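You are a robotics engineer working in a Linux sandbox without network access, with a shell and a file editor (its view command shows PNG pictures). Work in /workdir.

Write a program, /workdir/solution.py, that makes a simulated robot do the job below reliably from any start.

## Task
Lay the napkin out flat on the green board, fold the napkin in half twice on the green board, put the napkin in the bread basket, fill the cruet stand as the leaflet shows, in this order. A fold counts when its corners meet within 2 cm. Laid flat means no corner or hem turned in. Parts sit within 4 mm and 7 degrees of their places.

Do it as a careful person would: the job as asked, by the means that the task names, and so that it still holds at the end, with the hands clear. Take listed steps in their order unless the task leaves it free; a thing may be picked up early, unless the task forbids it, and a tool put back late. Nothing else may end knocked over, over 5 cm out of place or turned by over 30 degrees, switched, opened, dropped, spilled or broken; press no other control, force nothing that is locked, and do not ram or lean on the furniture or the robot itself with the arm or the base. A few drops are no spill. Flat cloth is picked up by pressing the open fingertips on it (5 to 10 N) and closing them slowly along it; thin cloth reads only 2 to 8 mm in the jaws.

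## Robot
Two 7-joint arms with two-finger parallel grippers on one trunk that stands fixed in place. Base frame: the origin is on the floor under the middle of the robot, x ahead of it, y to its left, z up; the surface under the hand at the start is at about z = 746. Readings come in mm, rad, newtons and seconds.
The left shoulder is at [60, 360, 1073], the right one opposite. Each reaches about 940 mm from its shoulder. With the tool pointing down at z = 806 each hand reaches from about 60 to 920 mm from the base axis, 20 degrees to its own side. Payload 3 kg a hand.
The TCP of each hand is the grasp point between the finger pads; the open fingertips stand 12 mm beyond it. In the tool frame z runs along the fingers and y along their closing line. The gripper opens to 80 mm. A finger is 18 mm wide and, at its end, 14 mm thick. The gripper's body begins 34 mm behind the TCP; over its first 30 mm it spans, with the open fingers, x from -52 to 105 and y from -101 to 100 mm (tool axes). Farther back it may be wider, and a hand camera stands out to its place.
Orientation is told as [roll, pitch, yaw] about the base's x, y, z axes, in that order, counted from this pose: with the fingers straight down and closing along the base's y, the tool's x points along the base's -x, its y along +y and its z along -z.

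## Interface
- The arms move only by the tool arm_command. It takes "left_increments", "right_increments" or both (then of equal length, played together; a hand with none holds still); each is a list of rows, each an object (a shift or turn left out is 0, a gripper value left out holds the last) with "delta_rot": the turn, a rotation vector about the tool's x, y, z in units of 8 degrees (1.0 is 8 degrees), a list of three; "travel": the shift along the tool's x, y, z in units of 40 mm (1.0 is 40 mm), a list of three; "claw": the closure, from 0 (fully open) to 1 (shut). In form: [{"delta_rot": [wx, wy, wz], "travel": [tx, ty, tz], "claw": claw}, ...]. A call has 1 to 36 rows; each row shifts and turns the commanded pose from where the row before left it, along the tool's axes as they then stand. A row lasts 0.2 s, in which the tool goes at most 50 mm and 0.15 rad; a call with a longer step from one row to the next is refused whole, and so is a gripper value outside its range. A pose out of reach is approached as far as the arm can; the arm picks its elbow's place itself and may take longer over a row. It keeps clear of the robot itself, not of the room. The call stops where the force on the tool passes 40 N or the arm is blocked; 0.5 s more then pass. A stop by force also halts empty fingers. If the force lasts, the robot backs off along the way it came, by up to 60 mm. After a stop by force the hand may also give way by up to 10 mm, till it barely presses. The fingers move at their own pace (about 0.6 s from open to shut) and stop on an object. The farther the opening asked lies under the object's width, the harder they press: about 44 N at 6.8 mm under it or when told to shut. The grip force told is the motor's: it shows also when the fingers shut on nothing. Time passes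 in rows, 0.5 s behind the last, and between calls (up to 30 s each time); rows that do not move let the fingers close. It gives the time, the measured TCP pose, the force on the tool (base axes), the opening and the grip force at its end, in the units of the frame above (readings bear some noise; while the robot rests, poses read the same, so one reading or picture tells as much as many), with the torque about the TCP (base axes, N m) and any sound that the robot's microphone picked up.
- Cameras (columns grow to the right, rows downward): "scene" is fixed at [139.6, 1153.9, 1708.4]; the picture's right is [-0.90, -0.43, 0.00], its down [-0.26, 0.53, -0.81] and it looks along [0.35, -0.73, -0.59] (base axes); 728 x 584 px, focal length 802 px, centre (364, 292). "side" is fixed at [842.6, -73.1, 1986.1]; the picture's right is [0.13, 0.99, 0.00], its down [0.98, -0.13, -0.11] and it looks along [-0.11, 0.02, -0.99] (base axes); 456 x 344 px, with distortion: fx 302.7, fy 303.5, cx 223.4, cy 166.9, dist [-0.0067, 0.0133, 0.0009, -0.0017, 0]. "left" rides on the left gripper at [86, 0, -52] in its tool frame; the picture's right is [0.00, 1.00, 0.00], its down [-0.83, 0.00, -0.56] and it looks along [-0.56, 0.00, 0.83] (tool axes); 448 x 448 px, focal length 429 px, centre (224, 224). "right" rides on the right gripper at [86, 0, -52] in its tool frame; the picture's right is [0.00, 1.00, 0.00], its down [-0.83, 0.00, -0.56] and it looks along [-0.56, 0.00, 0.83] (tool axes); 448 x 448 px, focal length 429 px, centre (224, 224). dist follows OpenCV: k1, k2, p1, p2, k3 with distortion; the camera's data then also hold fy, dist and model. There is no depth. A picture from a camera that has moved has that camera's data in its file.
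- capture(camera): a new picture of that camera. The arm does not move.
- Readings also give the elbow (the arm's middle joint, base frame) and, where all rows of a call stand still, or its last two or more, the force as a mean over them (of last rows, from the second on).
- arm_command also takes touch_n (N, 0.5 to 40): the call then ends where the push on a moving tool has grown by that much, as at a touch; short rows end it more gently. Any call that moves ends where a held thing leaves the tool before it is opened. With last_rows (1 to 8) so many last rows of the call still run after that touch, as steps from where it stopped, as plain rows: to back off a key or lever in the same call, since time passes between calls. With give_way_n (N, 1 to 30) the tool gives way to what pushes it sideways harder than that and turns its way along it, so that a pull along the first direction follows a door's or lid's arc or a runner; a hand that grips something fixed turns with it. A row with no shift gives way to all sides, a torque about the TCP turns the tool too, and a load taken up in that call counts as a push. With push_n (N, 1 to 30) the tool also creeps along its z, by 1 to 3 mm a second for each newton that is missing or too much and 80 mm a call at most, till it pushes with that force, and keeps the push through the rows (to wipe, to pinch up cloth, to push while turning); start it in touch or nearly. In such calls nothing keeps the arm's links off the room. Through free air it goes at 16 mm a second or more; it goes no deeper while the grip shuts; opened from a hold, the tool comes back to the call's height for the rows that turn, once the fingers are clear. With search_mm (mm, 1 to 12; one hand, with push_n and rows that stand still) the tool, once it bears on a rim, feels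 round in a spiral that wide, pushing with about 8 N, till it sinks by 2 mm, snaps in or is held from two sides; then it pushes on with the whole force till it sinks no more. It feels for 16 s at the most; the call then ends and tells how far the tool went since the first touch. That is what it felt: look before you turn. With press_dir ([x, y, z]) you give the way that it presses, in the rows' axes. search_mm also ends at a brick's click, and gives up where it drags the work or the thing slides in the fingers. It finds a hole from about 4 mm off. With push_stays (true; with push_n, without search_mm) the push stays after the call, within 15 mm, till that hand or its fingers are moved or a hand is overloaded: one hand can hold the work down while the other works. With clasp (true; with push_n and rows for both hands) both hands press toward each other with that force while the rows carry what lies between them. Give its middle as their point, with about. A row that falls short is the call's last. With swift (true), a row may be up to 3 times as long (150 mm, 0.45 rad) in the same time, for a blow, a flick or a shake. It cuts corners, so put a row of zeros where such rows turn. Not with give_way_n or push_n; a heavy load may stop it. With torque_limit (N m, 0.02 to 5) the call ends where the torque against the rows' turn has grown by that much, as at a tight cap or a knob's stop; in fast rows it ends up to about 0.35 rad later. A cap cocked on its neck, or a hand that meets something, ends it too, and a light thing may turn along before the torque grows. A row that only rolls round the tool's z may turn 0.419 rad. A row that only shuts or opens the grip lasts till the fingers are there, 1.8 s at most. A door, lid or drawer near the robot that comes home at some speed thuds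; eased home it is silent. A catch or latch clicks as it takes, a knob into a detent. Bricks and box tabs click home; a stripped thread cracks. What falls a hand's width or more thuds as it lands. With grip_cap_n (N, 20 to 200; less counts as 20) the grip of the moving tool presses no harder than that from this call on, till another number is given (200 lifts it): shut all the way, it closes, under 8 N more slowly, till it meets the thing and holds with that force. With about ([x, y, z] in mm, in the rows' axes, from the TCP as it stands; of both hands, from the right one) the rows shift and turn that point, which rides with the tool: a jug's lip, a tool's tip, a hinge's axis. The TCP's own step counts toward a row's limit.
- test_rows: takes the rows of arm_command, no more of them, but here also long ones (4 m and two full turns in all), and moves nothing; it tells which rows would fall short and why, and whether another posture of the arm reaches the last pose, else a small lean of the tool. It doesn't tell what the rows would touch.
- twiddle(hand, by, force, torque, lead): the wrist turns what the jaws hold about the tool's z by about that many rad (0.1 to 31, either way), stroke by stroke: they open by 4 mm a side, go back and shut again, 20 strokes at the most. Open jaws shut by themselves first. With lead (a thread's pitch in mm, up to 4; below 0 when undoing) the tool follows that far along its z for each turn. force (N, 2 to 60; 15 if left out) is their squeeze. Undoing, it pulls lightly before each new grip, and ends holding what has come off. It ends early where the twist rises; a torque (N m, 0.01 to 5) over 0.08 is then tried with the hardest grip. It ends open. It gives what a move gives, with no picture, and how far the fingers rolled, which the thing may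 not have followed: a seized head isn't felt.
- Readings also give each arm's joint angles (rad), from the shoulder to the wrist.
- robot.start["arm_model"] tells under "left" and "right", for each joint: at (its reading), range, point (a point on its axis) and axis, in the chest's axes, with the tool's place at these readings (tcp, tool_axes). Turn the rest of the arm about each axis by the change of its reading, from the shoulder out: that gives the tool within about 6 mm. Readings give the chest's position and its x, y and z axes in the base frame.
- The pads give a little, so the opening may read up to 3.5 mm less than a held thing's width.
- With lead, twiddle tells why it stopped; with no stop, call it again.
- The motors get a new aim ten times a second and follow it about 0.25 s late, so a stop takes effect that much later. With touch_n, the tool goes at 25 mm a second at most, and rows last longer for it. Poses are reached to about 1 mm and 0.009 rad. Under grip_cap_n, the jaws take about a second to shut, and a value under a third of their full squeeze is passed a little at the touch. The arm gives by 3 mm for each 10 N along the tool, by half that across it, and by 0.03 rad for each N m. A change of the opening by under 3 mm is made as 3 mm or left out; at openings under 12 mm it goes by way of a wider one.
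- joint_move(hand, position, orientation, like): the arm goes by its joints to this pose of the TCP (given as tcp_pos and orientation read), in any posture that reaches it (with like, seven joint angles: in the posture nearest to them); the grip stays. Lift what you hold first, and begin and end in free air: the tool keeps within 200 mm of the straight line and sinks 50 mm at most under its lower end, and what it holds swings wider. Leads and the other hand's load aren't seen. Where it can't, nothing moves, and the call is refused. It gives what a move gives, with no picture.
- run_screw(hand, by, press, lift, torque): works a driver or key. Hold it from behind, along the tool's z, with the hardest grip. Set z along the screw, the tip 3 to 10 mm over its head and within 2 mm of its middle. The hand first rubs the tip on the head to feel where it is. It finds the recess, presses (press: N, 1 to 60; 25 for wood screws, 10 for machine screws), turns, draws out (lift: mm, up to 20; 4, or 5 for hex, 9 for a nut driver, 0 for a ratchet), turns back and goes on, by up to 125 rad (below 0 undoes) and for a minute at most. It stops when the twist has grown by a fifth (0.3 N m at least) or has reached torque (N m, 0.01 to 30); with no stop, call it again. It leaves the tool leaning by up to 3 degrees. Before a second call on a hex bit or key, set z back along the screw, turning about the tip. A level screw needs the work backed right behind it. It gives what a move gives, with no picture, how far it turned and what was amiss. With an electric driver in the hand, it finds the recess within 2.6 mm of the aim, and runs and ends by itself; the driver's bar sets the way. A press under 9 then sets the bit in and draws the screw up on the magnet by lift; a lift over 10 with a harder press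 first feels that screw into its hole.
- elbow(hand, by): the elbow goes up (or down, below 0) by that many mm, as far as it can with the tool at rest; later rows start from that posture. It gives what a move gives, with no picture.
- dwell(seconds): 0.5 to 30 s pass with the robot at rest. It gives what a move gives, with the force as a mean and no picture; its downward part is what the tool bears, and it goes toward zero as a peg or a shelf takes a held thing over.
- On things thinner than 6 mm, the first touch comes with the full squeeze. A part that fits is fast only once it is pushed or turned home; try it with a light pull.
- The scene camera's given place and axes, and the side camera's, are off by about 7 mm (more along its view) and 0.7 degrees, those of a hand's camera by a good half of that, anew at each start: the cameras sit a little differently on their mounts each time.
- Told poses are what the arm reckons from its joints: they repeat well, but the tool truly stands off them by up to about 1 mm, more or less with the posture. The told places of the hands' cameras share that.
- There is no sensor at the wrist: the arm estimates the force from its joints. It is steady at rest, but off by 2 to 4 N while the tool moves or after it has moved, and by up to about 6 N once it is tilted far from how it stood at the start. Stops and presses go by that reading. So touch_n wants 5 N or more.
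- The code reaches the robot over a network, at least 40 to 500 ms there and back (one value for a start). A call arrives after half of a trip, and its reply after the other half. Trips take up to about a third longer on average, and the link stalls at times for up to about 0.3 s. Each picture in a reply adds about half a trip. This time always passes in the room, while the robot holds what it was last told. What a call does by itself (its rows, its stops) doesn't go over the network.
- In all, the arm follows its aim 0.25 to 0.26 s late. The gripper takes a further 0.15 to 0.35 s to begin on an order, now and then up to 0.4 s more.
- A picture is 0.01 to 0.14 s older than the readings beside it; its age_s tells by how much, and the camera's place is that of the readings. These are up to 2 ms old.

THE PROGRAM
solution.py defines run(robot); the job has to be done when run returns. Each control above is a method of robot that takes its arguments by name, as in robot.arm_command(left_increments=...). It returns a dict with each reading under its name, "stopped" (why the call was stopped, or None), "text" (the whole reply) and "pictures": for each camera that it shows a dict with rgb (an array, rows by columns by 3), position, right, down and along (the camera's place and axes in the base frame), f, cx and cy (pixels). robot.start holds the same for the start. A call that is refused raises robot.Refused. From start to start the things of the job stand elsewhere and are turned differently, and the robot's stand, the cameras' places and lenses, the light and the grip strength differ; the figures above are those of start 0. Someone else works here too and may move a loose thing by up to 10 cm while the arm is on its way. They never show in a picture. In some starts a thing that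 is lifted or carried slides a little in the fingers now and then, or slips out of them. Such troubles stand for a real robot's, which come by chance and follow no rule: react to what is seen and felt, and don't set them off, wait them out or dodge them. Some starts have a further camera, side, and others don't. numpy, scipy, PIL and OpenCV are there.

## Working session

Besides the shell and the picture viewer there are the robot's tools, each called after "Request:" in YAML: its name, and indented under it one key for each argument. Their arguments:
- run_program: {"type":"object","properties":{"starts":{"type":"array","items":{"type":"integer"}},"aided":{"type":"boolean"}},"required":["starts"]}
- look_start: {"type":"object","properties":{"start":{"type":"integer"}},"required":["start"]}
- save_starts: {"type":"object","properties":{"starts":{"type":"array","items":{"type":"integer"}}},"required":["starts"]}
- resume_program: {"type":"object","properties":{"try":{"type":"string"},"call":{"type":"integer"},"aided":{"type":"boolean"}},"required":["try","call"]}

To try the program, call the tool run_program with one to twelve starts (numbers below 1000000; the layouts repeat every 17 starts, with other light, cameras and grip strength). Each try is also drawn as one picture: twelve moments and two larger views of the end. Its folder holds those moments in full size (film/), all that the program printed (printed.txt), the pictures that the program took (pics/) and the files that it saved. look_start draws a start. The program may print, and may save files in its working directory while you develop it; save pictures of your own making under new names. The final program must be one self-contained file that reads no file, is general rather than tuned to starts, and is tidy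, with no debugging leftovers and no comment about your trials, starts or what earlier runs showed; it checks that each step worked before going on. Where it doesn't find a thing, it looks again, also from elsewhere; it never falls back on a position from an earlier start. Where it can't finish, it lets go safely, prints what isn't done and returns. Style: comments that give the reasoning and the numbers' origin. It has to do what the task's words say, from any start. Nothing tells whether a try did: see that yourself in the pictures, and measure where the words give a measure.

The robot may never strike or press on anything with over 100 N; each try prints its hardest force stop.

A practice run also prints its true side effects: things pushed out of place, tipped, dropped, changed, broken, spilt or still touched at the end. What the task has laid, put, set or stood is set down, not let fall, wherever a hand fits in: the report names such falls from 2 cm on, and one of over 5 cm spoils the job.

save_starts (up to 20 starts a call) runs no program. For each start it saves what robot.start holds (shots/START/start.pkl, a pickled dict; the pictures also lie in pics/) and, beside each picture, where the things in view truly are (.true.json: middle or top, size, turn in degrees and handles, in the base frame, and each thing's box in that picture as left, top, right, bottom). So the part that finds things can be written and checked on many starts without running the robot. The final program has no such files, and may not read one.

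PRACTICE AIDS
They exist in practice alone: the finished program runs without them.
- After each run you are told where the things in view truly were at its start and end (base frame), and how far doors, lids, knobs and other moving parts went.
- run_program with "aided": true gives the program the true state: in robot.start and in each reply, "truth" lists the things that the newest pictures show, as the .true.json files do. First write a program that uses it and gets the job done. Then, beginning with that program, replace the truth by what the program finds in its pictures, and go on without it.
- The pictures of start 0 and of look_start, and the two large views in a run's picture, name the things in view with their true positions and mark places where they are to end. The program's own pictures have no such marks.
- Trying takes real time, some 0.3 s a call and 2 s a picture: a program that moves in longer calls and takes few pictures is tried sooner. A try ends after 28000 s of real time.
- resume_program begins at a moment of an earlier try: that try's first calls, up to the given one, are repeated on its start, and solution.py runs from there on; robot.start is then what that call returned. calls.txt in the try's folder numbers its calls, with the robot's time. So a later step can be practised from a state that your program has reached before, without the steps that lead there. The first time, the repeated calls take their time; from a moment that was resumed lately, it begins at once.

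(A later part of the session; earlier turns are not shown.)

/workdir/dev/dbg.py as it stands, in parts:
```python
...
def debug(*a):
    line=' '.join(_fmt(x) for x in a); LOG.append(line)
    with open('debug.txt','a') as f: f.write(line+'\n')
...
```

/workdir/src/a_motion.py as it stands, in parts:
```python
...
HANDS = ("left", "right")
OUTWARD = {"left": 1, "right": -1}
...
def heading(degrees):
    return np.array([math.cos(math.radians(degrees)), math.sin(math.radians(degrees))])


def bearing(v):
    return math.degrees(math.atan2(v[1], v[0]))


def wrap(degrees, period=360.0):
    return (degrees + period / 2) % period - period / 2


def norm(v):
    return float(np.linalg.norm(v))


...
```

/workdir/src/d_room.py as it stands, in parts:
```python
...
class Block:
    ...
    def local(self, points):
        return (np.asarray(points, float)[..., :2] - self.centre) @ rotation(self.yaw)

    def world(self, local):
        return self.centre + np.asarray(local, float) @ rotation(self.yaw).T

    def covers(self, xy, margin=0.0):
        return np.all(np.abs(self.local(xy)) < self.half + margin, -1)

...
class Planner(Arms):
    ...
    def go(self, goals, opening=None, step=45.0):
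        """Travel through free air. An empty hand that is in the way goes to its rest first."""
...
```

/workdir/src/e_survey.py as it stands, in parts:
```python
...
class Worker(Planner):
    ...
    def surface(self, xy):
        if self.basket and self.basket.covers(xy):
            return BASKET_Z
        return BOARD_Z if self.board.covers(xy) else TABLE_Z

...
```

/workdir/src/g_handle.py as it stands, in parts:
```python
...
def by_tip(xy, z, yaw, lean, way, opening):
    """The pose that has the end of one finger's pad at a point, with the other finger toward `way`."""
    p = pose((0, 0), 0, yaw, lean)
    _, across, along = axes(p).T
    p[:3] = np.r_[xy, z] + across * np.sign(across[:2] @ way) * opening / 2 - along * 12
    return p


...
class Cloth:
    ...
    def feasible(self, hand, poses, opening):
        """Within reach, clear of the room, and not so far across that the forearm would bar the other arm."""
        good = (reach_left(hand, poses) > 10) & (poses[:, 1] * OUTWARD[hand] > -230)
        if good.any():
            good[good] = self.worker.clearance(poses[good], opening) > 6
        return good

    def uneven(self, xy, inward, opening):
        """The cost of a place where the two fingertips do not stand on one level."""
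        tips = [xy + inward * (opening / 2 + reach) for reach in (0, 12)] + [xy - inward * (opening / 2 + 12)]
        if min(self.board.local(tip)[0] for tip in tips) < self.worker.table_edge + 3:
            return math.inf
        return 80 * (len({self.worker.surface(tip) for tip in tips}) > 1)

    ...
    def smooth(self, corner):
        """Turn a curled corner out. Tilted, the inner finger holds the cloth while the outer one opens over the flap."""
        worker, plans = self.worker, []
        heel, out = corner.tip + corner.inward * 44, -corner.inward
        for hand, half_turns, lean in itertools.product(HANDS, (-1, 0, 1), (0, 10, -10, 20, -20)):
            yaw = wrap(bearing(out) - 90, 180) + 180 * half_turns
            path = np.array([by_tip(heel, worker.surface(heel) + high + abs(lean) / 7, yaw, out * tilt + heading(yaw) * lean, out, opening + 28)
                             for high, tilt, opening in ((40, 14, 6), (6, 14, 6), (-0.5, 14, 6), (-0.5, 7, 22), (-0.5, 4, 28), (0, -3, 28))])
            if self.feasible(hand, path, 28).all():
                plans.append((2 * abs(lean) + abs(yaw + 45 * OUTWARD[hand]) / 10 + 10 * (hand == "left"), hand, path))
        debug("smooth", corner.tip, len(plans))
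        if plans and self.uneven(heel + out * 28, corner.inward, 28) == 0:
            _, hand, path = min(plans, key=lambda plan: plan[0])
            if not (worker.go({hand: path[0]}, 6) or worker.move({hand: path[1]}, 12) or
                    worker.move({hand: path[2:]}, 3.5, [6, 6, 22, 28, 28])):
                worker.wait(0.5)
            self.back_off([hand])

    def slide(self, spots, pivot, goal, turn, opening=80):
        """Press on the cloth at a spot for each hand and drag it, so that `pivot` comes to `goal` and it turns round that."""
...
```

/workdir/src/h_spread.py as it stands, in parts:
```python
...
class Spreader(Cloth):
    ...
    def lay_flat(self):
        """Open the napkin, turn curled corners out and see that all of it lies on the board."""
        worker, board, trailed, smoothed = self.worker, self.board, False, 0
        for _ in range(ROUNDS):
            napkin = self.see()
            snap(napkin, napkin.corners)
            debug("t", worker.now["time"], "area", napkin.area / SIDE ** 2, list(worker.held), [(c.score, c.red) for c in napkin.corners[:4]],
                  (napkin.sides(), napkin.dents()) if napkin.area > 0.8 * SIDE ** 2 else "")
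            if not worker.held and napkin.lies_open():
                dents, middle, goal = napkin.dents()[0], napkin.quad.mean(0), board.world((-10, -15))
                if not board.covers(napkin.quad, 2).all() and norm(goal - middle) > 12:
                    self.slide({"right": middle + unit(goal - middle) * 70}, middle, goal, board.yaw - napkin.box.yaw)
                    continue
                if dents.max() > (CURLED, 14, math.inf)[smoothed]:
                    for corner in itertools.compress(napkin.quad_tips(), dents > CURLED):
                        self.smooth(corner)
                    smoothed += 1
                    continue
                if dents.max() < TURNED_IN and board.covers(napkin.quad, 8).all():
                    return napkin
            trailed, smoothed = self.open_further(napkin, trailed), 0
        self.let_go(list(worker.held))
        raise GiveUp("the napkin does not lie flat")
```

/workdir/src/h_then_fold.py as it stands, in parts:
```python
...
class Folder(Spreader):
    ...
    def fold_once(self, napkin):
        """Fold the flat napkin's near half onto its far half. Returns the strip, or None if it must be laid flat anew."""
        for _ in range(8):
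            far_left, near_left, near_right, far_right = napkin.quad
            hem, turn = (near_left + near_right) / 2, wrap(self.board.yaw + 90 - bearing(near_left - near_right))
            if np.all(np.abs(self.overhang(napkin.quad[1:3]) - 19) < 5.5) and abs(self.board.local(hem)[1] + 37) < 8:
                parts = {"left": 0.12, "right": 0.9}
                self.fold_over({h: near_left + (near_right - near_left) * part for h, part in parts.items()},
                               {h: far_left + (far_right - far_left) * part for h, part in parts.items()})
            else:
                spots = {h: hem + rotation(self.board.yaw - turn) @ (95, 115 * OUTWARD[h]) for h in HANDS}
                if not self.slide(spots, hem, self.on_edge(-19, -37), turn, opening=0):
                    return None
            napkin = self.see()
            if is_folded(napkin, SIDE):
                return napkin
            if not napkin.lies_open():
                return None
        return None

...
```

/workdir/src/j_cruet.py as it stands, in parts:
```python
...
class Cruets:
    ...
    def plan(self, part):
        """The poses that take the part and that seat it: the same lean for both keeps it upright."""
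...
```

```bash
cd /workdir; for f in dev/dbg.py dev/m0.py dev/m1.py dev/m4.py dev/arm0.py dev/z3.py dev/fake.py dev/f1.py dev/exp.sh dev/log.sh dev/show.sh; do echo "## $f"; cat $f; done
```

```text
## dev/dbg.py

import pickle, time, os
def nap(r,tag=''):
    for t in r.get('truth',[]):
        if t['name']=='napkin':
            print('   NAP',tag,np.array(t['own_corners']).astype(int).tolist(),t['lies_open'],t['top_z']); return np.array(t['own_corners'])
def truth(r,name):
    return next((t for t in r.get('truth',[]) if t['name']==name),None)
class Logged:
    def __init__(s,robot,verbose=True):
        s.r=robot; s.start=robot.start; s.Refused=robot.Refused; s.v=verbose; s.n=0; ARMM.extend([robot.start['arm_model']] if 'arm_model' in robot.start else [])
    def __getattr__(s,name):
        f=getattr(s.r,name)
        def call(**k):
            r=f(**k); s.n+=1; s.last=r
            if name=='arm_command' and s.v:
                hs=[h for h in HANDS if h+'_increments' in k]
                print('  #%d t=%.0f'%(s.n,r['time']),*['%s %s F%s w%.1f'%(h[0],r[h+'_tcp_pos'],r[h+'_ft_force'],r[h+'_grip_width']) for h in hs],{a:b for a,b in k.items() if 'incr' not in a} or '',(r['stopped'] or '')[:110])
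            if name=='arm_command' and (r['stopped'] and 'as much as was asked' not in r['stopped'] or 'short' in r['text'] or 'reach' in r['text']):
                debug('  !!',s.n,(r['stopped'] or '').replace('(the readings are from after the stop)','').split(';')[0][11:],[l[:5]+l[l.find('(row'):][:60] for l in r['text'].split('\n') if 'out of reach' in l],'sw',[swivel(r,h) for h in HANDS])
            return r
        return call

def _fmt(x):
    if isinstance(x,dict): return '{'+' '.join('%s:%s'%(k,_fmt(v)) for k,v in x.items())+'}'
    if isinstance(x,(np.ndarray,list,tuple)): return '['+' '.join(_fmt(v) for v in x)+']'
    if isinstance(x,(float,np.floating)): return ('%.2f'%x if abs(x)<3 else '%.1f'%x if abs(x)<30 else '%.0f'%x)
    return str(x)
LOG=[]
def debug(*a):
    line=' '.join(_fmt(x) for x in a); LOG.append(line)
    with open('debug.txt','a') as f: f.write(line+'\n')
OFFSET=np.zeros(2)
SNAP=[0]; ROBOT=[]
def snap(N,C=None):
    im=np.clip(N.plan.rgb*1.1,0,255).astype(np.uint8).copy(); o=N.plan.origin; I=lambda p:tuple(np.round(p-o).astype(int).tolist())
    if C is None: SNAP[0]+=1
    m=(360,360)
    if N.area:
        cv2.polylines(im,[(N.outline-o).round().astype(np.int32)],True,(0,255,255),1)
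        m=np.clip(((N.outline.min(0)+N.outline.max(0))/2-o).astype(int),240,480)
    for c in C or []:
        if c.red is not None:
            for h in c.hems: cv2.line(im,I(c.tip),I(c.tip+h*35),((255,255,255),(255,160,0),(255,0,255))[c.red],2)
        cv2.putText(im,'%d'%(c.score*100),I(c.tip-c.inward*22+(-10,5)),0,.6,(255,255,0) if c.red is not None else (90,140,255),2)
    t=ROBOT and truth(ROBOT[0].last,'napkin')
    if t:
        for k in t['own_corners']: cv2.circle(im,I(N.plan.view.locate(N.plan.view.project(k),747)),5,(0,60,255),2)
        if C is None: debug('  snap',SNAP[0],t['lies_open'],np.array(t['own_corners']),t['top_z'])
    cv2.imwrite('n%02d.png'%SNAP[0],im[m[1]-240:m[1]+240,m[0]-240:m[0]+240,::-1])

def wrist_of(r,h):
    M=ARMM[0][h]; q=np.array(r[h+'_joint angles'])-M['at']; p=np.array(M['point'][5],float)
    for j in (3,2,1,0): o=np.array(M['point'][j]); p=o+Rotation.from_rotvec(np.array(M['axis'][j])*q[j]).apply(p-o)
    return p+[0,0,1073.]
ARMM=[]
def swivel(r,h):
    if not ARMM: return 0
    a=unit(wrist_of(r,h)-SHOULDER[h]); e=np.array(r[h+'_elbow'])-SHOULDER[h]; side=unit(np.cross([0,0,1.],a)); up=np.cross(a,side)
    return round(math.degrees(math.atan2(e@side*OUTWARD[h],e@up)))
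## dev/m0.py
import random
def start(robot):
    robot=Logged(robot,0); ROBOT.append(robot); A=Worker(robot); r=robot.capture(camera='scene')
    t=truth(r,'green board') or truth(robot.start,'green board'); A.board=Block((t.get('top') or t['centre'])[:2],0,(205,210),746)
    return robot,A
## dev/m1.py
def run(robot):
    robot,A=start(robot)
    A.obstacles=[Block((700,0),0,(450,900),900)]; A.go({'left':REST['left']}); A.keep_to_board()
    try:
        A.locate_basket(); A.feel_table_edge(); C=Folder(A); C.fold_and_serve(); debug('DONE',A.now['time'])
    except GiveUp as e: debug('GIVEUP',e)
## dev/m4.py
def run(robot):
    ARMM.append(pickle.loads(ARM0)); robot,A=start(robot); A.keep_to_board()
    try:
        A.locate_basket(); A.feel_table_edge(); C=Folder(A); C.place=A.board.centre; C.fold_and_serve(); debug('DONE',A.now['time'])
    except GiveUp as e: debug('GIVEUP',e)
## dev/arm0.py
ARM0= b'\x80\x04\x95\xad\x06\x00\x00\x00\x00\x00\x00}\x94(\x8c\x04left\x94}\x94(\x8c\x02at\x94]\x94(G?\xb7\x0e,\x12\xad\x81\xaeG?i\xb9\x0e\xa9\xe6\xee\xb7G?\\\xac\x081&\xe9yG@\x00\xa3\xa7\xda\xa4\xfc\xa4G\x00\x00\x00\x00\x00\x00\x00\x00G?\xf0\xef\x15a\x91\x14\x90G?\xb7\x97$tS\x8e\xf3e\x8c\x05range\x94]\x94(]\x94(G\xc0\x06\xe6\x12\x83\x90B\xd9G@\x06\xe6\x12\x83\x90B\xd9e]\x94(G\xbf\xfb\xa5e\x7f\xb6\x99\x85G?\xfb\xa5e\x7f\xb6\x99\x85e]\x94(G\xc0\x06\xe6\x12\x83\x90B\xd9G@\x06\xe6\x12\x83\x90B\xd9e]\x94(G?\xba\xce\xee\x0f<\xb3\xe5G@\x08K\x82\x7f\xa1\xa0\xcfe]\x94(G\xc0\x06\xe6\x12\x83\x90B\xd9G@\x06\xe6\x12\x83\x90B\xd9e]\x94(G\xbf\xe2nC\xaay\xbb\xaeG@\x08\xfe=\x1c\xc1\x00\xe7e]\x94(G\xc0\r.\x92O"}\x03G@\x00\x9d\x92\xb7\xfe\x08\xafee\x8c\x05point\x94]\x94(]\x94(G@N\x00\x00\x00\x00\x00\x00G@v\x80\x00\x00\x00\x00\x00G\x00\x00\x00\x00\x00\x00\x00\x00e]\x94(G@N\x00\x00\x00\x00\x00\x00G@v\x80\x00\x00\x00\x00\x00G\x00\x00\x00\x00\x00\x00\x00\x00e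]\x94(G@N\x80\x00\x00\x00\x00\x00G@v~fffffG@s\xc0\x00\x00\x00\x00\x00e]\x94(G@a\xe333333G@v\x04\xcc\xcc\xcc\xcc\xcdG@s\xbb33333e]\x94(G@\x80%\x99\x99\x99\x99\x9aG@s\xe0\x00\x00\x00\x00\x00G@h\xec\xcc\xcc\xcc\xcc\xcde]\x94(G@\x80%\x99\x99\x99\x99\x9aG@s\xe0\x00\x00\x00\x00\x00G@h\xec\xcc\xcc\xcc\xcc\xcde]\x94(G@\x82\xe333333G@s^fffffG@W \x00\x00\x00\x00\x00ee\x8c\x04axis\x94]\x94(]\x94(G\x00\x00\x00\x00\x00\x00\x00\x00G\x00\x00\x00\x00\x00\x00\x00\x00G\xbf\xf0\x00\x00\x00\x00\x00\x00e]\x94(G?\xb7\x03\xaf\xb7\xe9\x0f\xf9G?\xef\xdei\xadB\xc3\xcaG\x00\x00\x00\x00\x00\x00\x00\x00e]\x94(G\xbfie+\xd3\xc3a\x13G?3\xa9*0U2aG\xbf\xf0\x00\x00\x00\x00\x00\x00e]\x94(G?\xb7y\xa6\xb5\x0b\x0f(G?\xef\xdd\x97\xf6+j\xe8G\x00\x00\x00\x00\x00\x00\x00\x00e]\x94(G\xbf\xeb\xc6\xa7\xef\x9d\xb2-G?\xb4tS\x8e\xf3MjG?\xdf]\xccc\xf1A e]\x94(G?\xb7s\x18\xfcPH\x17G?\xef\xdd\x97\xf6+j\xe8G\x00\x00\x00\x00\x00\x00\x00\x00e]\x94(G\xbf*6\xe2\xeb\x1cC-G?\x1a6\xe2\xeb\x1cC-G?\xf0\x00\x00\x00\x00\x00\x00ee\x8c\x06slides\x94]\x94(\x89\x89\x89\x89\x89\x89\x89e\x8c\x03tcp\x94]\x94(G@\x82\xe333333G@s^fffffG\xc0\x1e\x00\x00\x00\x00\x00\x00e\x8c\ttool_axes\x94]\x94(]\x94(G\xbf\xf0\x00\x00\x00\x00\x00\x00G\xbf3\xa9*0U2aG\xbf*6\xe2\xeb\x1cC-e]\x94(G\xbf3\xa9*0U2aG?\xf0\x00\x00\x00\x00\x00\x00G\xbf\x1a6\xe2\xeb\x1cC-e]\x94(G?*6\xe2\xeb\x1cC-G\xbf\x1a6\xe2\xeb\x1cC-G\xbf\xf0\x00\x00\x00\x00\x00\x00eeu\x8c\x05right\x94}\x94(h\x03]\x94(G?\xd4T`\xaad\xc2\xf8G\xbf\xa9\xbc\xfdK\xf0\x99[G?\xbe\x84\x8b\xeb[-MG@\x00\xdc\xd5\xf9\x9c8\xb0G?y\xb9\x0e\xa9\xe6\xee\xb7G?\xf1Ws\x18\xfcPHG?\xdb\xc4\xda\x90\x03\xee\xa2eh\x05]\x94(]\x94(G\xc0\x06\xe6\x12\x83\x90B\xd9G@\x06\xe6\x12\x83\x90B\xd9e]\x94(G\xbf\xfb\xa5e\x7f\xb6\x99\x85G?\xfb\xa5e\x7f\xb6\x99\x85e]\x94(G\xc0\x06\xe6\x12\x83\x90B\xd9G@\x06\xe6\x12\x83\x90B\xd9e]\x94(G?\xba\xce\xee\x0f<\xb3\xe5G@\x08K\x82\x7f\xa1\xa0\xcfe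]\x94(G\xc0\x06\xe6\x12\x83\x90B\xd9G@\x06\xe6\x12\x83\x90B\xd9e]\x94(G\xbf\xe2nC\xaay\xbb\xaeG@\x08\xfe=\x1c\xc1\x00\xe7e]\x94(G\xc0\r.\x92O"}\x03G@\x00\x9d\x92\xb7\xfe\x08\xafeeh\x0e]\x94(]\x94(G@N\x00\x00\x00\x00\x00\x00G\xc0v\x80\x00\x00\x00\x00\x00G\x00\x00\x00\x00\x00\x00\x00\x00e]\x94(G@N\x00\x00\x00\x00\x00\x00G\xc0v\x80\x00\x00\x00\x00\x00G\x00\x00\x00\x00\x00\x00\x00\x00e]\x94(G@Fs33333G\xc0v\xd0\x00\x00\x00\x00\x00G@s\xb9\x99\x99\x99\x99\x9ae]\x94(G@]\xe6fffffG\xc0t\xa1\x99\x99\x99\x99\x9aG@s\xfb33333e]\x94(G@|\xe4\xcc\xcc\xcc\xcc\xcdG\xc0eY\x99\x99\x99\x99\x9aG@j\x9c\xcc\xcc\xcc\xcc\xcde]\x94(G@|\xe4\xcc\xcc\xcc\xcc\xcdG\xc0eY\x99\x99\x99\x99\x9aG@j\x9c\xcc\xcc\xcc\xcc\xcde]\x94(G@\x80\xf1\x99\x99\x99\x99\x9aG\xc0`\xbc\xcc\xcc\xcc\xcc\xcdG@Zy\x99\x99\x99\x99\x9aeeh\x17]\x94(]\x94(G\x00\x00\x00\x00\x00\x00\x00\x00G\x00\x00\x00\x00\x00\x00\x00\x00G?\xf0\x00\x00\x00\x00\x00\x00e]\x94(G\xbf\xd3\xfc\xb9#\xa2\x9cxG?\xeeffffffG\x00\x00\x00\x00\x00\x00\x00\x00e]\x94(G\xbf\xa8y=\xd9\x7fb\xb7G\xbf\x90\x13\xa9*0U2G?\xef\xf5Y\xb3\xd0|\x85e]\x94(G\xbf\xdb\x10\xcb)^\x9e\x1bG?\xec\xff\x97$tS\x8fG\xbfx\x93t\xbcj~\xfae]\x94(G?\xe9\xa9\xfb\xe7l\x8bDG?\xd7\xc1\xbd\xa5\x11\x9c\xe0G\xbf\xdd\xf3\xb6E\xa1\xca\xc1e]\x94(G\xbf\xda\xe4\x8e\x8aq\xdejG?\xed\tk\xb9\x8c~(G\xbf:6\xe2\xeb\x1cC-e]\x94(G?*6\xe2\xeb\x1cC-G\xbf3\xa9*0U2aG\xbf\xf0\x00\x00\x00\x00\x00\x00eeh ]\x94(\x89\x89\x89\x89\x89\x89\x89eh"]\x94(G@\x80\xf1\x99\x99\x99\x99\x9aG\xc0`\xbc\xcc\xcc\xcc\xcc\xcdG@\x17\x99\x99\x99\x99\x99\x9aeh$]\x94(]\x94(G\xbf\xf0\x00\x00\x00\x00\x00\x00G?3\xa9*0U2aG\xbf*6\xe2\xeb\x1cC-e]\x94(G?3\xa9*0U2aG?\xf0\x00\x00\x00\x00\x00\x00G\xbf3\xa9*0U2ae]\x94(G?*6\xe2\xeb\x1cC-G\xbf3\xa9*0U2aG\xbf\xf0\x00\x00\x00\x00\x00\x00eeuu.'
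## dev/z3.py
def run(robot):
    robot=Logged(robot,0); A=Worker(robot)
    A.survey(); debug('t',A.now['time'],A.board.centre)
    C=Cruets(A); C.fill(); debug('t',A.now['time'])
    A.go({'left':REST['left']})
## dev/fake.py
exec(open('dev/base.py').read())
import pickle
ST=pickle.load(open(sorted(__import__('glob').glob('shots/*/start.pkl'))[0],'rb'))
CENTRES=[(645,40),(595,-10),(645,-60),(645,90),(545,-60),(595,-60),(645,-60),(695,-10),(695,-60),(545,40),(495,-10),(595,40),(545,40),(595,90),(595,40),(595,-10),(645,90)]
class FR:
    start=ST; Refused=Exception
def fake(c,bk=(235,-349,0)):
    A=Worker(FR()); A.board=Block(c,0,(205,210),746); A.keep_to_board(); A.obstacles[-1]=Block(A.board.world(bk[:2]),bk[2],(123,123),782); return A
def why(A,paths,opening,start=None):
    tr={}; out=[]
    for h in HANDS:
        p=np.vstack([(start or A.aim)[h],*paths.get(h,[])]); tr[h]=blend(p,np.linspace(0,len(p)-1,43))
        if h in paths:
            g=A.clearance(tr[h],opening); r=reach_left(h,tr[h]); out+=[h,'gap %.0f@%d'%(g.min(),g.argmin()),'reach %.0f@%d'%(r.min(),r.argmin())]
    g=np.array([gap_between_arms(*p) for p in zip(tr['left'][::3],tr['right'][::3])]); return out+['arms %.0f@%d (%.0f %.0f)'%(g.min(),3*g.argmin(),g[0],g[-1])]
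## dev/f1.py
exec(open('dev/fake.py').read())
for c in sorted(set(CENTRES)):
  A=fake(c); C=Spreader(A); board=A.board; ahead=heading(0)
  for span,side,yl,yr in ((240,1,-135,-45),(240,1,45,-45),(240,1,-135,135),(240,-1,-45,45),(240,-1,-225,45),(240,-1,-45,225),(370,1,0,0),(370,1,-180,180),(370,1,0,180)):
    last={h:C.nearest_pose(h,board.world((-135 if side>0 else 115,OUTWARD[h]*span/2-max(15,span/2-105))),764,y)[1] for h,y in zip(HANDS,(yl,yr))}
    if any(p is None for p in last.values()): print(c,span,side,yl,yr,'no end'); continue
    start={h:reaching(h,pose(board.world((0,OUTWARD[h]*span/2-30)),1076,last[h][3])) for h in HANDS}
    st=[{h:reaching(h,np.r_[p[:2]+ahead*(u*side-board.local(p)[0]),p[2]+high,p[3],p[4:]*(high<20)]) for h,p in last.items()} for u,high in ((185,325),(160,275),(70,215),(-45,60),(-105,14))]+[last]
    P={h:[s[h] for s in st] for h in HANDS}
    A.now=dict(A.now,left_grip_width=2,right_grip_width=2)
    if not A.passable(P,0,start): print(c,span,side,yl,yr,[round(p[3]) for p in last.values()],*why(A,P,0,start))
## dev/exp.sh
#!/bin/bash
# usage: dev/exp.sh file.py  -> solution.py = sources + debug helpers + experiment
cd /workdir; cat src/[a-y]_*.py dev/dbg.py "$@" > solution.py; python3 -m py_compile solution.py
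## dev/log.sh
#!/bin/bash
cd /workdir; for d in runs/$1*; do echo "== $d"; grep -v "snap\|^basket\|^play stopped in row .* the force on the tool ch" $d/debug.txt | sed -E 's/ -?0\.00 -?0\.00\]/]/g; s/ None\]/]/g; s/the force on the tool passed its limit at/FORCE/; s/^(span [0-9]+ \S+).*/\1/' | awk '/^span/{s=s" "$2"/"$3;next}{if(s)print "span"s;s="";print}' | cut -c1-${2:-150}; done
## dev/show.sh
#!/bin/bash
# dev/show.sh run cols size [glob]
cd /workdir; python3 - "$@" <<'P'
import sys,glob,cv2; sys.path.insert(0,'dev'); from tile import tile
run,cols,size,*g=sys.argv[1:]; fs=[f for d in sorted(glob.glob(f'runs/{run}*')) for p in (g or ['n*.png']) for f in sorted(glob.glob(d+'/'+p))]
cv2.imwrite('view/a.png',tile([cv2.imread(f) for f in fs],int(cols),int(size),[f.split('start')[1][:-4] for f in fs]))
P
```

```bash
cd /workdir; cat src/i_parts.py src/j_cruet.py
```

```text
# ----------------------------------------------------------------------------- seeing the cruet set

class Part:
    """A part of the cruet set. Sizes in mm, heights from its foot, all measured in side views."""

    def __init__(self, name, hole, ring, rims, profile, grip, hues=None):
        self.name = name
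        self.hole = np.array(hole, float)   # its place in the stand, as the leaflet and the coloured rings show
        self.ring = ring                    # inner and outer radius of that ring
        self.rims = rims                    # (height, radius) of the circles that show as edges from above
        self.profile = np.array(profile)    # (height, radius) up its side; the first stretch is the coloured body
        self.grip = grip                    # (height, radius) where the pads hold it
        self.hues = hues                    # degrees; none for the white and the black shaker
        self.height, self.radius = profile[-1][0], profile[0][1]

    def posts(self, xy, foot):
        return [Post(xy, max(low[1], high[1]), foot + high[0]) for low, high in zip(self.profile, self.profile[1:])]

    def hull(self, xy, foot):
        return np.array([np.r_[xy + heading(a) * radius, foot + z] for a in range(0, 360, 30)
                         for z, radius in [*self.profile, self.profile[:2].mean(0)]])


BOTTLE = ([(2, 21), (40, 21), (77, 21), (121, 10.3)],
          [(0, 21), (77, 21), (88, 15), (97, 10), (121, 10.3), (123, 3), (140, 3)], (117, 10.3))
SHAKER = ([(2, 16), (30, 16), (62, 16.5), (66, 10)], [(0, 16), (52, 16), (62, 16.5), (66, 12)], (61, 16.5))
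PARTS = [
    Part("chilli oil bottle", (0, 36), (13.6, 17), [(2, 13), (35, 13), (68, 13), (97, 8.2)],
         [(0, 13), (66, 13), (83, 8), (98, 8.2)], (94, 8.2), (8, 24)),
    Part("oil cruet", (-55.5, 30), (21.6, 24.8), *BOTTLE, (52, 85)),
    Part("vinegar cruet", (55.5, 30), (21.6, 24.8), *BOTTLE, (-14, 7)),
    Part("toothpick holder", (0, -31.5), (16.6, 20), [(2, 16), (25, 16), (49, 16)],
         [(0, 16), (49, 16), (50, 10), (62, 10)], (47, 16), (21, 38)),
    Part("salt shaker", (-53.5, -31.5), (16.6, 20), *SHAKER),
    Part("pepper shaker", (53.5, -31.5), (16.6, 20), *SHAKER),
]
SALT, PEPPER = PARTS[-2:]
PLATE_Z = TABLE_Z + 27      # the stand's upper plate
FLOOR_Z = TABLE_Z + 8       # and its lower one, on which the parts stand


def edge_field(plan):
    """Edges as complex numbers at twice their direction, scaled by the contrast round about."""
    light = np.log(np.maximum(plan.rgb, 0) + 20)
    across, down = (ndimage.gaussian_filter(light, (0.8, 0.8, 0), order=o) for o in ((0, 1, 0), (1, 0, 0)))
    contrast = ndimage.gaussian_filter((across ** 2 + down ** 2).sum(-1), 2.5) + 6e-4
    return ((across + 1j * down) ** 2).sum(-1) / contrast * plan.seen


def circle_response(plan, field, radius, waves=2):
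    """How well a circle of that radius round each point runs along edges; with no waves, the field's mean on it."""
    reach = math.ceil(radius * plan.scale) + 2
    offset = np.arange(-reach, reach + 1) + 1j * np.arange(-reach, reach + 1)[:, None]
    band = np.exp(-(np.abs(offset) - radius * plan.scale) ** 2)
    return signal.fftconvolve(field, band * np.exp(-1j * waves * np.angle(offset)) / band.sum(), "same").real


def coloured_like(part, plan):
    hue, saturation, value = np.moveaxis(cv2.cvtColor(np.clip(cv2.blur(plan.rgb, (3, 3)), 0, 255), cv2.COLOR_RGB2HSV), -1, 0)
    if part.hues:
        return (saturation > 0.45) & (value > 25) & (np.abs(wrap(hue - np.mean(part.hues))) < np.ptp(part.hues) / 2)
    return (saturation < 0.4) | (value < 40)


def side_brightness(part, xy, view):
    """The body's brightness as a share of the cap's: from the lit side about 1 for salt and 0.5 for pepper."""
    side = on_level(np.tile(xy + unit(view.position[:2] - xy) * part.radius, (8, 1)), TABLE_Z + np.linspace(8, 38, 8))
    cap = on_level([xy + heading(a) * 0.8 * part.radius for a in range(0, 360, 30)], TABLE_Z + part.height - 2)
    return float(np.median(view.colours(side).mean(-1)) / np.median(view.colours(cap).mean(-1)))


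def part_evidence(part, views, centre, half, scale=1.0, foot=TABLE_Z, sunk=False):
    """Maps of how well the part's rims and its colour are seen for each place where it might stand."""
    edges = colour = weight = 0.0
    for view in views:
        circles = part.rims[-2:] if sunk else part.rims
        plans = [Plan(view, centre, half, foot + height, scale) for height, _ in circles]
        seen = np.all([plan.seen for plan in plans], 0)
        rims = np.mean([circle_response(plan, edge_field(plan), r) for plan, (_, r) in zip(plans, circles)], 0)
        # The lower body shows past the cap, more of it the more aslant it is seen.
        size = 2 * round(0.7 * part.radius * scale) + 1
        body = np.mean([cv2.blur(coloured_like(part, plan).astype(np.float32), (size, size)) for plan in plans[:2]], 0)
        edges, colour, weight = edges + rims * seen, colour + body * seen, weight + seen
    return plans[0].xy, edges / np.maximum(weight, 1), colour / np.maximum(weight, 1), weight


def peak(xy, score):
    """The place of a map's highest value, between its pixels, and that value."""
    best = np.unravel_index(np.argmax(score), score.shape)
    near = (score > 0.9 * score[best]) & (np.linalg.norm(xy - xy[best], axis=-1) < 3)
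    weights = np.where(near, score - 0.9 * score[best], 0) + 1e-12 * near
    return (np.tensordot(weights, xy, 2) / weights.sum() if near.any() else xy[best]), float(score[best])


def find_stand(views, centre, half, yaws, scale=1.0, least_seen=6.0):
    """Where the stand's rings lie best on edges, and how well (0.7 to 1.8). So many rings' worth must be in sight."""
    edges, seen = ({part.ring: 0.0 for part in PARTS} for _ in range(2))
    for view in views:
        plan = Plan(view, centre, half, PLATE_Z, scale)
        field = edge_field(plan)
        for ring in edges:
            edges[ring] += np.mean([circle_response(plan, field, radius) for radius in ring], 0, np.float32)
            seen[ring] += circle_response(plan, plan.seen, np.mean(ring), 0).astype(np.float32)

    def fit(xy, yaw):
        found, shown = (sum(plan.at(maps[part.ring], xy + rotation(yaw) @ part.hole) for part in PARTS) for maps in (edges, seen))
        return found / np.maximum(shown, least_seen)

    grid = plan.xy[::round(2 * scale), ::round(2 * scale)].reshape(-1, 2)
    grid = grid[np.linalg.norm(grid - centre, axis=-1) < half - 90]
    scores = np.array([fit(grid, yaw) for yaw in yaws])
    turn, spot = np.unravel_index(np.argmax(scores), scores.shape)
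    # A single given yaw is kept as it is.
    free = len(yaws) > 1
    best = optimize.minimize(lambda x: -fit(grid[None, spot] + x[:2], yaws[turn] + free * x[2])[0], np.zeros(3), method="Nelder-Mead",
                             options={"initial_simplex": np.eye(4, 3, -1), "xatol": 0.02})
    return Block(grid[spot] + best.x[:2], yaws[turn] + free * best.x[2], (88, 60), PLATE_Z), -best.fun


def find_parts(wanted, views, centre, half, room_at):
    """Where the wanted parts stand; the two shakers are not told apart. `room_at` gives the free room round points."""
    spots = {}
    for part in sorted(wanted, key=lambda p: p.hues is None):
        xy, edges, colour, weight = part_evidence(part, views, centre, half)
        room = np.min([room_at(on_level(xy, TABLE_Z + 10))] +
                      [np.linalg.norm(xy - spot, axis=-1) - other.radius for other, spot in spots.items()], 0)
        # A part's own rims score 0.5 to 1.1 and chance edges under 0.45; a second view makes it surer.
        spot, score = peak(xy, edges * (0.3 + colour) * np.minimum(weight, 2.5) ** 0.5 *
                           (room > part.radius - 4) * (edges > 0.42) * (colour > 0.2))
        if score > 0.45:
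            spots[part] = spot
    return spots


def find_leaflet(views, board):
    """The leaflet's foot is a long step from the table to bright paper. Unseen, it is taken to touch the board."""
    def step(leaflet):
        lines = on_level(leaflet.foot.world([[(u, v) for u in (-7, -3, 3, 7)] for v in range(-90, 91, 6)]), TABLE_Z)
        rises = [np.log(view.colours(lines[view.shows(lines).all(1)]).mean(-1) + 10) @ [-0.5, -0.5, 0.5, 0.5] for view in views]
        return np.clip(np.concatenate(rises), 0, 0.6).sum() / max(len(np.concatenate(rises)), len(lines))

    best = max((Leaflet(board, gap, turn) for gap in range(-10, 90, 3) for turn in range(-12, 13, 2)), key=step)
    return best if step(best) > 0.2 else Leaflet(board)


def find_lying(part, views, centre, half, step, level=TABLE_Z, room_at=None):
    """Where a part may lie on its side: a block whose first axis runs from foot to cap, and how well it fits (about 1)."""
    plans = [Plan(view, centre, half, level + part.radius) for view in views]
    weight = np.maximum(sum(plan.seen for plan in plans), 1)
    field = ndimage.gaussian_filter(sum(edge_field(plan) for plan in plans) / weight, 0.7)
    colour = 0.0
    for plan in plans:
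        light = cv2.blur(plan.rgb.max(-1), (3, 3))
        light /= np.maximum(cv2.medianBlur(light.clip(0, 255).astype(np.uint8), 121), 1)
        shade = light > 1.15 if part is SALT else light < 0.8 if part is PEPPER else True
        colour = colour + (coloured_like(part, plan) & shade & plan.seen) / weight
    # The template, as complex numbers: both sides, the foot, and on a shaker the two ends of its cap.
    side = (part.profile - [part.height / 2, 0]) @ [1, 1j]
    lines = [side, side.conj()] + [[end, end.conjugate()] for end in side[[0] if part.hues else [0, 1, 3]]]
    lines = [np.array([(a + (b - a) * k, b - a) for a, b in zip(line, line[1:])
                       for k in np.arange(0.5, abs(b - a), step) / abs(b - a)]).T for line in lines]
    body = (np.linspace(side[0].real + 3, side[1].real - 3, 8) + np.linspace(-0.7j, 0.7j, 5)[:, None] * part.radius).ravel()
    likely = (cv2.blur(colour, (part.radius,) * 2) > 0.4) & (np.abs(plans[0].xy - centre).max(-1) < half - 78)
    if room_at:
        likely &= room_at(on_level(plans[0].xy, TABLE_Z + 10)) > 8
    places = np.argwhere(likely & (np.indices(likely.shape).sum(0) % step == 0))

    def under(image, z):
        return image[places[:, :1] + z.imag.round().astype(int), places[:, 1:] + z.real.round().astype(int)]

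    best = None, 0.0
    for yaw in range(0, 360, 2 * step) if len(places) else ():
        turn = np.exp(1j * math.radians(yaw))
        edges = [-(under(field, z * turn) @ np.exp(-2j * np.angle(way * turn))).real / len(z) for z, way in lines]
        # The geometric mean asks for every line: two long edges side by side are not enough.
        score = np.exp(np.log(np.maximum(edges, 0.02)).mean(0)) * under(colour, body * turn).mean(1)
        if score.max() > best[1]:
            best = Block(plans[0].xy[tuple(places[np.argmax(score)])], yaw, (part.height / 2, part.radius),
                         level + 2 * part.radius), score.max()
    return best


# ----------------------------------------------------------------------------- filling the cruet stand

HOVER_Z = TABLE_Z + 180     # open fingertips clear the bottles' spouts by over 20 mm
JAW_ROOM = 9.0              # on each side of a part, coming down; half of it going up from the stand
# A hole leaves under 1 mm of play and the aim is good to 1.5 mm or so: places to try, nearest first.
HOLE_SEARCH = [np.zeros(2)] + [heading(a) * r for r, n in ((1.7, 60), (3.3, 30)) for a in range(0, 360, n)]


def best_grip(planner, poses, opening, obstacles):
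    """Of some poses for the left hand, the cost and the one with most room that can also go straight up."""
    spare = np.minimum(reach_left("left", poses), reach_left("left", raised(poses, 60)))
    poses, spare = poses[spare > 8], spare[spare > 8]
    if len(poses):
        near = [o for o in obstacles if o.distance(poses[0, :3]) < 330]
        gap = np.min([planner.clearance(raised(poses, dz), opening, near) for dz in (0, 14, 32)], 0)
        cost = 160 / np.maximum(gap, 0.1) + 300 / spare + np.linalg.norm(poses[:, 4:], axis=1) / 4 + np.abs(poses[:, 3] + 45) / 60
        if gap[np.argmin(cost)] > 2.5:
            return cost.min(), poses[np.argmin(cost)]
    return math.inf, None


def round_about(xy, z, lean):
    """The poses at a point that lean only about the closing line, so that the pads stay upright."""
    return np.array([pose(xy, z, yaw, heading(yaw) * lean) for yaw in range(-200, 130, 6)])


class Cruets:
    """Fills the stand with the left hand, bottles first, as the leaflet's steps go."""

    def __init__(self, worker):
        self.worker = worker
        self.stand = self.leaflet = None
        self.standing = {}      # the places of the parts that stand on the table
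        self.lying = {}         # the blocks of those that have fallen over
        self.seated = []

    def solids(self, without=None):
        upright = [(part, xy, self.worker.surface(xy)) for part, xy in self.standing.items() if part is not without]
        upright += [(part, self.stand.world(part.hole), FLOOR_Z) for part in self.seated]
        handle = Post(self.stand.world((0, 4)), 7, TABLE_Z + 114)
        return ([self.stand, handle, self.leaflet] + [post for part, *place in upright for post in part.posts(*place)] +
                [block for part, block in self.lying.items() if part is not without])

    def above_all(self):
        """The empty hand travels higher than any part, since parts may have been moved."""
        worker, board = self.worker, self.worker.board
        worker.obstacles = [Block(board.centre, board.yaw, (600, 900), TABLE_Z + 150), self.leaflet or Leaflet(board)]

    def room_at(self, points):
        """How far points are from where no loose part can be: the stand, the leaflet, before the table."""
        before = self.worker.board.local(points)[..., 0] + self.worker.board.half[0] + 45
        return np.min([self.stand.distance(points), self.leaflet.distance(points) + 10, before], 0)

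    def survey(self):
        """Find stand, leaflet and parts from above; look from more places while something is missing."""
        worker, board = self.worker, self.worker.board
        self.above_all()
        wanted = [part for part in PARTS if part not in self.seated]
        centre, views, known = board.world((0, 310)), [], self.standing
        for places in ([(-90, 290, -175, 0), (130, 300, -175, 0), (130, 490, -175, 0), (-90, 490, -175, 0)],
                       [(-120, 90, -175, 0), (90, 70, -175, 0), (40, 200, -60, 20), (60, 560, -110, 15), (0, 400, 0, 25)]):
            for *local, yaw, slant in places:
                with contextlib.suppress(GiveUp):
                    views.append(worker.look("left", on_level(board.world(local), TABLE_Z), 480, yaw, slant))
            self.leaflet, score = find_leaflet(views, board), 0
            if self.seated:
                _, score = find_stand([self.stand_view(copy.copy(v)) for v in views], self.stand.centre, 95, [self.stand.yaw], 1, 1.5)
            if score < 0.7:
                self.stand, score = find_stand(views, centre, 440, range(0, 360, 3))
            self.lying = {part: block for part in wanted if (block := self.search_lying(part, views, centre, 1))}
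            self.standing = find_parts([part for part in wanted if part not in self.lying], views, centre, 400,
                                       lambda p: np.min([self.room_at(p)] + [b.distance(p) for b in self.lying.values()], 0))
            debug("survey", score, self.stand.centre, self.stand.yaw, {p.name[:4]: s for p, s in self.standing.items()},
                  {p.name[:4]: (s.centre, s.yaw) for p, s in self.lying.items()})
            if score > 0.7 and len(self.standing) + len(self.lying) == len(wanted):
                break
        if score < 0.55:
            raise GiveUp("the cruet stand is not to be seen")
        shakers = [self.standing.pop(part) for part in (SALT, PEPPER) if part in self.standing]
        for xy in shakers:
            self.standing.setdefault(self.which_shaker(xy, known), xy)
        for part in set(wanted) - set(self.standing) - set(self.lying):
            if block := self.search_lying(part, views, centre, 4):
                self.lying[part] = block

    def search_lying(self, part, views, centre, tries):
        """Go over the likeliest places where the part may lie on its side, and make sure from close above."""
        empty = []
        for _ in range(tries):
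            guess, score = find_lying(part, views, centre, 460, 3,
                                      room_at=lambda p: np.min([self.room_at(p)] + [e.distance(p) for e in empty], 0))
            if score < 0.2:
                break
            with contextlib.suppress(GiveUp):
                view = self.worker.look("left", on_level(guess.centre, TABLE_Z + 20), 320, -170)
                block, score = find_lying(part, [view], guess.centre, 100, 1, self.worker.surface(guess.centre))
                debug("lying?", part.name, score)
                if score > 0.65:
                    return block
            empty.append(Post(guess.centre, 30, TABLE_Z + 100))
        return None

    def which_shaker(self, xy, known):
        """In its own shadow salt looks nearly as dark as pepper, so a shaker is seen from two sides."""
        for part in (SALT, PEPPER):
            if part in known and norm(known[part] - xy) < 10:
                return part
        light = max(side_brightness(SALT, xy, self.worker.look("left", on_level(xy, TABLE_Z + 30), 330, yaw, 25)) for yaw in (-70, 10))
        debug("shaker", light)
        return SALT if light > 0.75 else PEPPER

    def stand_view(self, view):
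        """The view without what the seated parts, the stand's handle and a held part cover."""
        for part in self.seated:
            view.hide(part.hull(self.stand.world(part.hole), FLOOR_Z))
        view.hide([np.r_[self.stand.world((0, 4)) + heading(a) * radius, z] for a in range(0, 360, 45)
                   for z, radius in ((PLATE_Z, 3), (TABLE_Z + 113, 7))])
        if len(self.worker.load):
            view.hide(hand_points(self.worker.at("left"), self.worker.load))
        return view

    def stands_in_hole(self, part):
        """Seen aslant, a cap lies well beside its ring in the picture, so an empty hole is not taken for it."""
        self.above_all()
        hole = self.stand.world(part.hole)
        for yaw in (self.worker.aim["left"][3], -120, 0):
            view = self.worker.look("left", on_level(hole, FLOOR_Z + part.height), 260, yaw, 24)
            xy, edges, _, _ = part_evidence(part, [view], hole, 30, 2, FLOOR_Z, sunk=True)
            spot, score = peak(xy, edges * (np.linalg.norm(xy - hole, axis=-1) < 5))
            debug("  in", part.name, score, spot - hole)
            if score > 0.42:
                return True
        return False

    def plan(self, part):
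        """The poses that take the part and that seat it: the same lean for both keeps it upright."""
        solids, xy, (height, radius) = self.solids(part), self.standing[part], part.grip
        options = [(best_grip(self.worker, round_about(xy, self.worker.surface(xy) + height, lean), 2 * (radius + JAW_ROOM), solids),
                    best_grip(self.worker, round_about(self.stand.world(part.hole), FLOOR_Z + height, lean), 2 * radius + JAW_ROOM, solids))
                   for lean in range(-48, 49, 6)]
        (_, take), (_, seat) = min(options, key=lambda pair: pair[0][0] + pair[1][0])
        if take is None or seat is None:
            raise GiveUp(f"the hand has no room round the {part.name}")
        return take, seat

    def close_on(self, p, radius, fast_to):
        """Come down from the hover with open jaws, feeling for the last stretch, and grip."""
        worker, opening = self.worker, 2 * (radius + JAW_ROOM)
        stopped = (worker.move({"left": [raised(p, HOVER_Z - p[2]), raised(p, fast_to)]}, 20, opening) or
                   worker.move({"left": p}, 4, touch_n=12))
        if not stopped:
            worker.grip(["left"], np.r_[np.linspace(opening, 2 * radius, 4), 0, 0], grip_cap_n=200)
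        debug("grip", stopped, worker.width("left"), worker.at("left") - p)
        return not stopped and self.holds(radius)

    def holds(self, radius):
        return -6 < self.worker.width("left") - 2 * radius < 3

    def take(self, part, p):
        """Look once more from just above, then grip the part. False if it is no longer there."""
        worker = self.worker
        self.above_all()
        if worker.go({"left": raised(p, HOVER_Z - p[2])}, 2 * (part.grip[1] + JAW_ROOM)):
            return False
        xy, edges, colour, _ = part_evidence(part, [worker.picture("left")], p[:2], 30, 2, p[2] - part.grip[0])
        spot, score = peak(xy, edges * (colour > 0.2))
        debug("hover", part.name, score, spot - p[:2])
        if score < 0.42 or norm(spot - p[:2]) > 10:
            return False
        p[:2] = spot
        return self.close_on(p, part.grip[1], part.height - part.grip[0] + 16)

    def carry(self, goal, radius, rise):
        """Lift what is held and bring it to a pose; False if it is lost on the way."""
        worker = self.worker
        stopped = worker.move({"left": raised(worker.aim["left"], rise)}, 15)
        stopped = stopped or not self.holds(radius) or worker.go({"left": goal}, step=30)
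        debug("carry", stopped, worker.width("left"), worker.at("left"))
        return not stopped and self.holds(radius)

    def lower(self, p, start):
        """Down until the held part touches; slowly, since a stop comes 0.25 s late. Returns the height left."""
        worker = self.worker
        over = np.r_[p[:2], worker.aim["left"][2], p[3:]]
        if not worker.move({"left": [over, raised(p, start)]}, 15):
            worker.move({"left": raised(p, -8)}, 2, touch_n=6)
        return worker.at("left")[2] - p[2]

    def seat(self, part, p):
        """Carry the held part over its hole and let it down. False if it was lost or did not go in."""
        worker = self.worker
        # From 125 mm up the camera sees the hole beyond the part's foot.
        if not self.carry(raised(p, 125), part.grip[1], 45):
            return False
        stand, score = find_stand([self.stand_view(worker.picture("left"))], self.stand.centre, 100, [self.stand.yaw], 2, 1.5)
        debug("stand", score, stand.centre - self.stand.centre)
        if score < 0.5 or norm(stand.centre - self.stand.centre) > 6:
            return False
        start = 42
        for offset in HOLE_SEARCH:
            p[:2] = stand.world(part.hole) + offset
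            # The upper plate is 19 mm over the floor. A foot that rubs in the hole goes on if the hand yields.
            first = self.lower(p, start)
            if first > 3:
                worker.grip(["left"], [0] * 10, push_n=8, give_way_n=2, press_dir=(-axes(p)[2]).tolist())
            height = worker.at("left")[2] - p[2]
            debug("down", first, worker.at("left") - p, worker.force("left"))
            if height < 10 or not self.holds(part.grip[1]):
                return self.holds(part.grip[1])
            start = height + 7
            worker.move({"left": raised(worker.aim["left"], start + p[2] - worker.aim["left"][2])}, 10)
        return False

    def let_go(self, radius):
        worker = self.worker
        worker.grip(["left"], [2 * radius + JAW_ROOM] * 4)
        worker.load = np.zeros((0, 3))
        worker.move({"left": raised(worker.aim["left"], max(HOVER_Z - worker.aim["left"][2], 0))}, 20)

    def move_in(self, part):
        """One try with a standing part. If it does not go in, it is set down again where it stood."""
        worker, radius = self.worker, part.grip[1]
        take, seat = self.plan(part)
        done = False
        if self.take(part, take):
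            worker.obstacles = self.solids(part)
            worker.load = (part.hull(take[:2], take[2] - part.grip[0]) - take[:3]) @ axes(take)
            done = self.seat(part, seat)
            if not done and self.holds(radius) and self.carry(raised(take, 50), radius, 30):
                self.lower(take, 25)
        self.let_go(radius)
        return done

    def stand_up(self, part):
        """Set a fallen part on its foot on the free board; if the hand has no room for that, first lay it there.

        Held by the cap with the tool leaning 52 degrees toward the cap's end, a quarter turn stands it up."""
        worker, block, solids = self.worker, self.lying[part], self.solids(part)
        places = [worker.board.world((u, v)) for u in (-60, 40, -140) for v in (40, -60, 110)]
        xy = max(places, key=lambda place: min(min(o.distance(on_level(place, BOARD_Z + 10)) for o in solids), 130))
        z, (height, radius) = max(block.top - part.radius, block.top - 2 * part.radius + 16.5), part.grip
        yaws = wrap(block.yaw) + np.array([-360, 0])
        poses = np.array([pose(block.world((height - 4 - part.height / 2, 0)), z, yaw, heading(yaw) * -52) for yaw in yaws])
        _, take = best_grip(worker, poses, 2 * (radius + JAW_ROOM), solids)
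        _, put = best_grip(worker, round_about(xy, BOARD_Z + height - 4, 38), 2 * radius + JAW_ROOM, solids)
        upright = take is not None and put is not None
        if not upright:
            radius, middle = part.radius, block.world((-0.12 * part.height, 0))
            poses = np.array([pose(middle, z, yaw, heading(yaw) * lean) for yaw in np.r_[yaws, yaws + 180] for lean in range(-30, 31, 10)])
            _, take = best_grip(worker, poses, 2 * (radius + JAW_ROOM), solids)
            if take is None:
                raise GiveUp(f"the hand has no room round the fallen {part.name}")
            turn = wrap(take[3] - 100 - block.yaw + 45) - 45 - take[3]
            put = pose(xy, z + BOARD_Z - worker.surface(middle), take[3] + turn, rotation(turn) @ take[4:])
        debug("stand up", part.name, upright, take, put)
        self.above_all()
        if not worker.go({"left": raised(take, HOVER_Z - take[2])}, 2 * (radius + JAW_ROOM)) and self.close_on(take, radius, 45):
            worker.obstacles = solids
            worker.load = (on_level(np.vstack([block.corners(), block.centre]), block.top - 2 * part.radius) - take[:3]) @ axes(take)
            if self.carry(raised(put, 30), radius, 40):
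                debug("put", self.lower(put, 18))
                if upright:
                    del self.lying[part]
                    self.standing[part] = xy
            elif self.holds(radius) and self.carry(raised(take, 40), radius, 5):
                self.lower(take, 20)
        self.let_go(radius)

    def fill(self):
        self.survey()
        for part in PARTS:
            for _ in range(14):
                if part in self.lying:
                    self.stand_up(part)
                if part not in self.lying and (part not in self.standing or self.move_in(part)) and self.stands_in_hole(part):
                    self.standing.pop(part, None)
                    self.seated.append(part)
                    break
                self.survey()
            else:
                raise GiveUp(f"the {part.name} is not in the cruet stand")
```

View /workdir/start0/pics/000_scene.png

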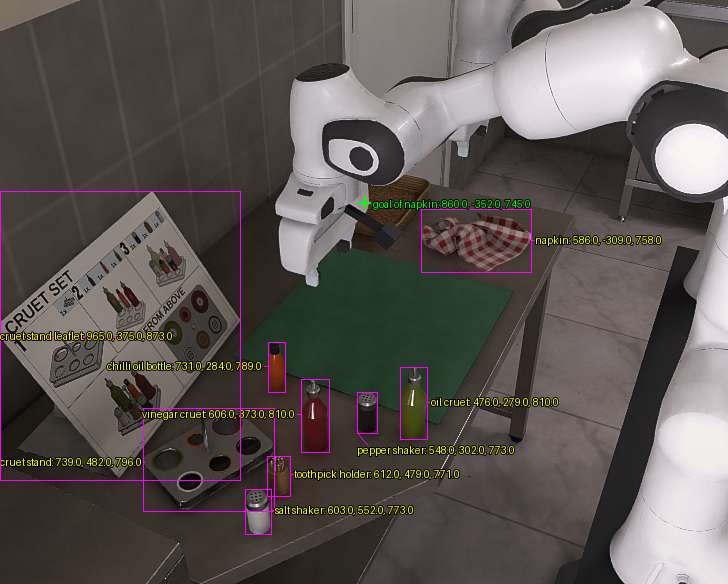

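```bash
cd /workdir; python3 - <<'P'
import re
s=open('src/g_handle.py').read()
old=s[s.index('        worker, plans = self.worker, []\n        heel, out'):s.index('            if not (worker.go({hand: path[0]}, 6)')]
new='''        worker, plans = self.worker, []
        for hand, half_turns, lean, slant in itertools.product(HANDS, (-1, 0, 1), (0, 10, -10, 20, -20), (0, 12, -12, 24, -24)):
            out = heading(bearing(-corner.inward) + slant)
            heel, yaw = corner.tip - out * 44, wrap(bearing(out) - 90, 180) + 180 * half_turns
            path = np.array([by_tip(heel, worker.surface(heel) + high + abs(lean) / 7, yaw, out * tilt + heading(yaw) * lean, out, opening + 28)
                             for high, tilt, opening in ((40, 14, 6), (6, 14, 6), (-0.5, 14, 6), (-0.5, 7, 22), (-0.5, 4, 28), (0, -3, 28))])
            if self.uneven(heel + out * 28, -out, 28) == 0 and self.feasible(hand, path, 28).all():
                plans.append((2 * abs(lean) + abs(slant) + abs(yaw + 45 * OUTWARD[hand]) / 10 + 10 * (hand == "left"), hand, path))
        debug("smooth", corner.tip, len(plans), plans and min(plan[0] for plan in plans))
        if plans:
            _, hand, path = min(plans, key=lambda plan: plan[0])
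'''
s=s.replace(old,new)
open('src/g_handle.py','w').write(s)
s=open('src/h_spread.py').read()
s=s.replace('''board.world((-10, -15))
                if not board.covers(napkin.quad, 2).all() and norm(goal - middle) > 12:''','''board.world((-10, -20))
                if (not board.covers(napkin.quad, 2).all() or board.local(middle)[1] > 0) and norm(goal - middle) > 12:''')
open('src/h_spread.py','w').write(s)
s=open('src/h_then_fold.py').read()
s=s.replace('''                if not self.slide(spots, hem''','''                # The left hand's camera must stay over the board, away from the bottles.
                spots["left"] -= heading(self.board.yaw + 90) * max(0.0, self.board.local(spots["left"])[1] - 88)
                if not self.slide(spots, hem''')
open('src/h_then_fold.py','w').write(s)
P
dev/exp.sh dev/arm0.py dev/m0.py dev/m4.py
```

```text
(no output)
```

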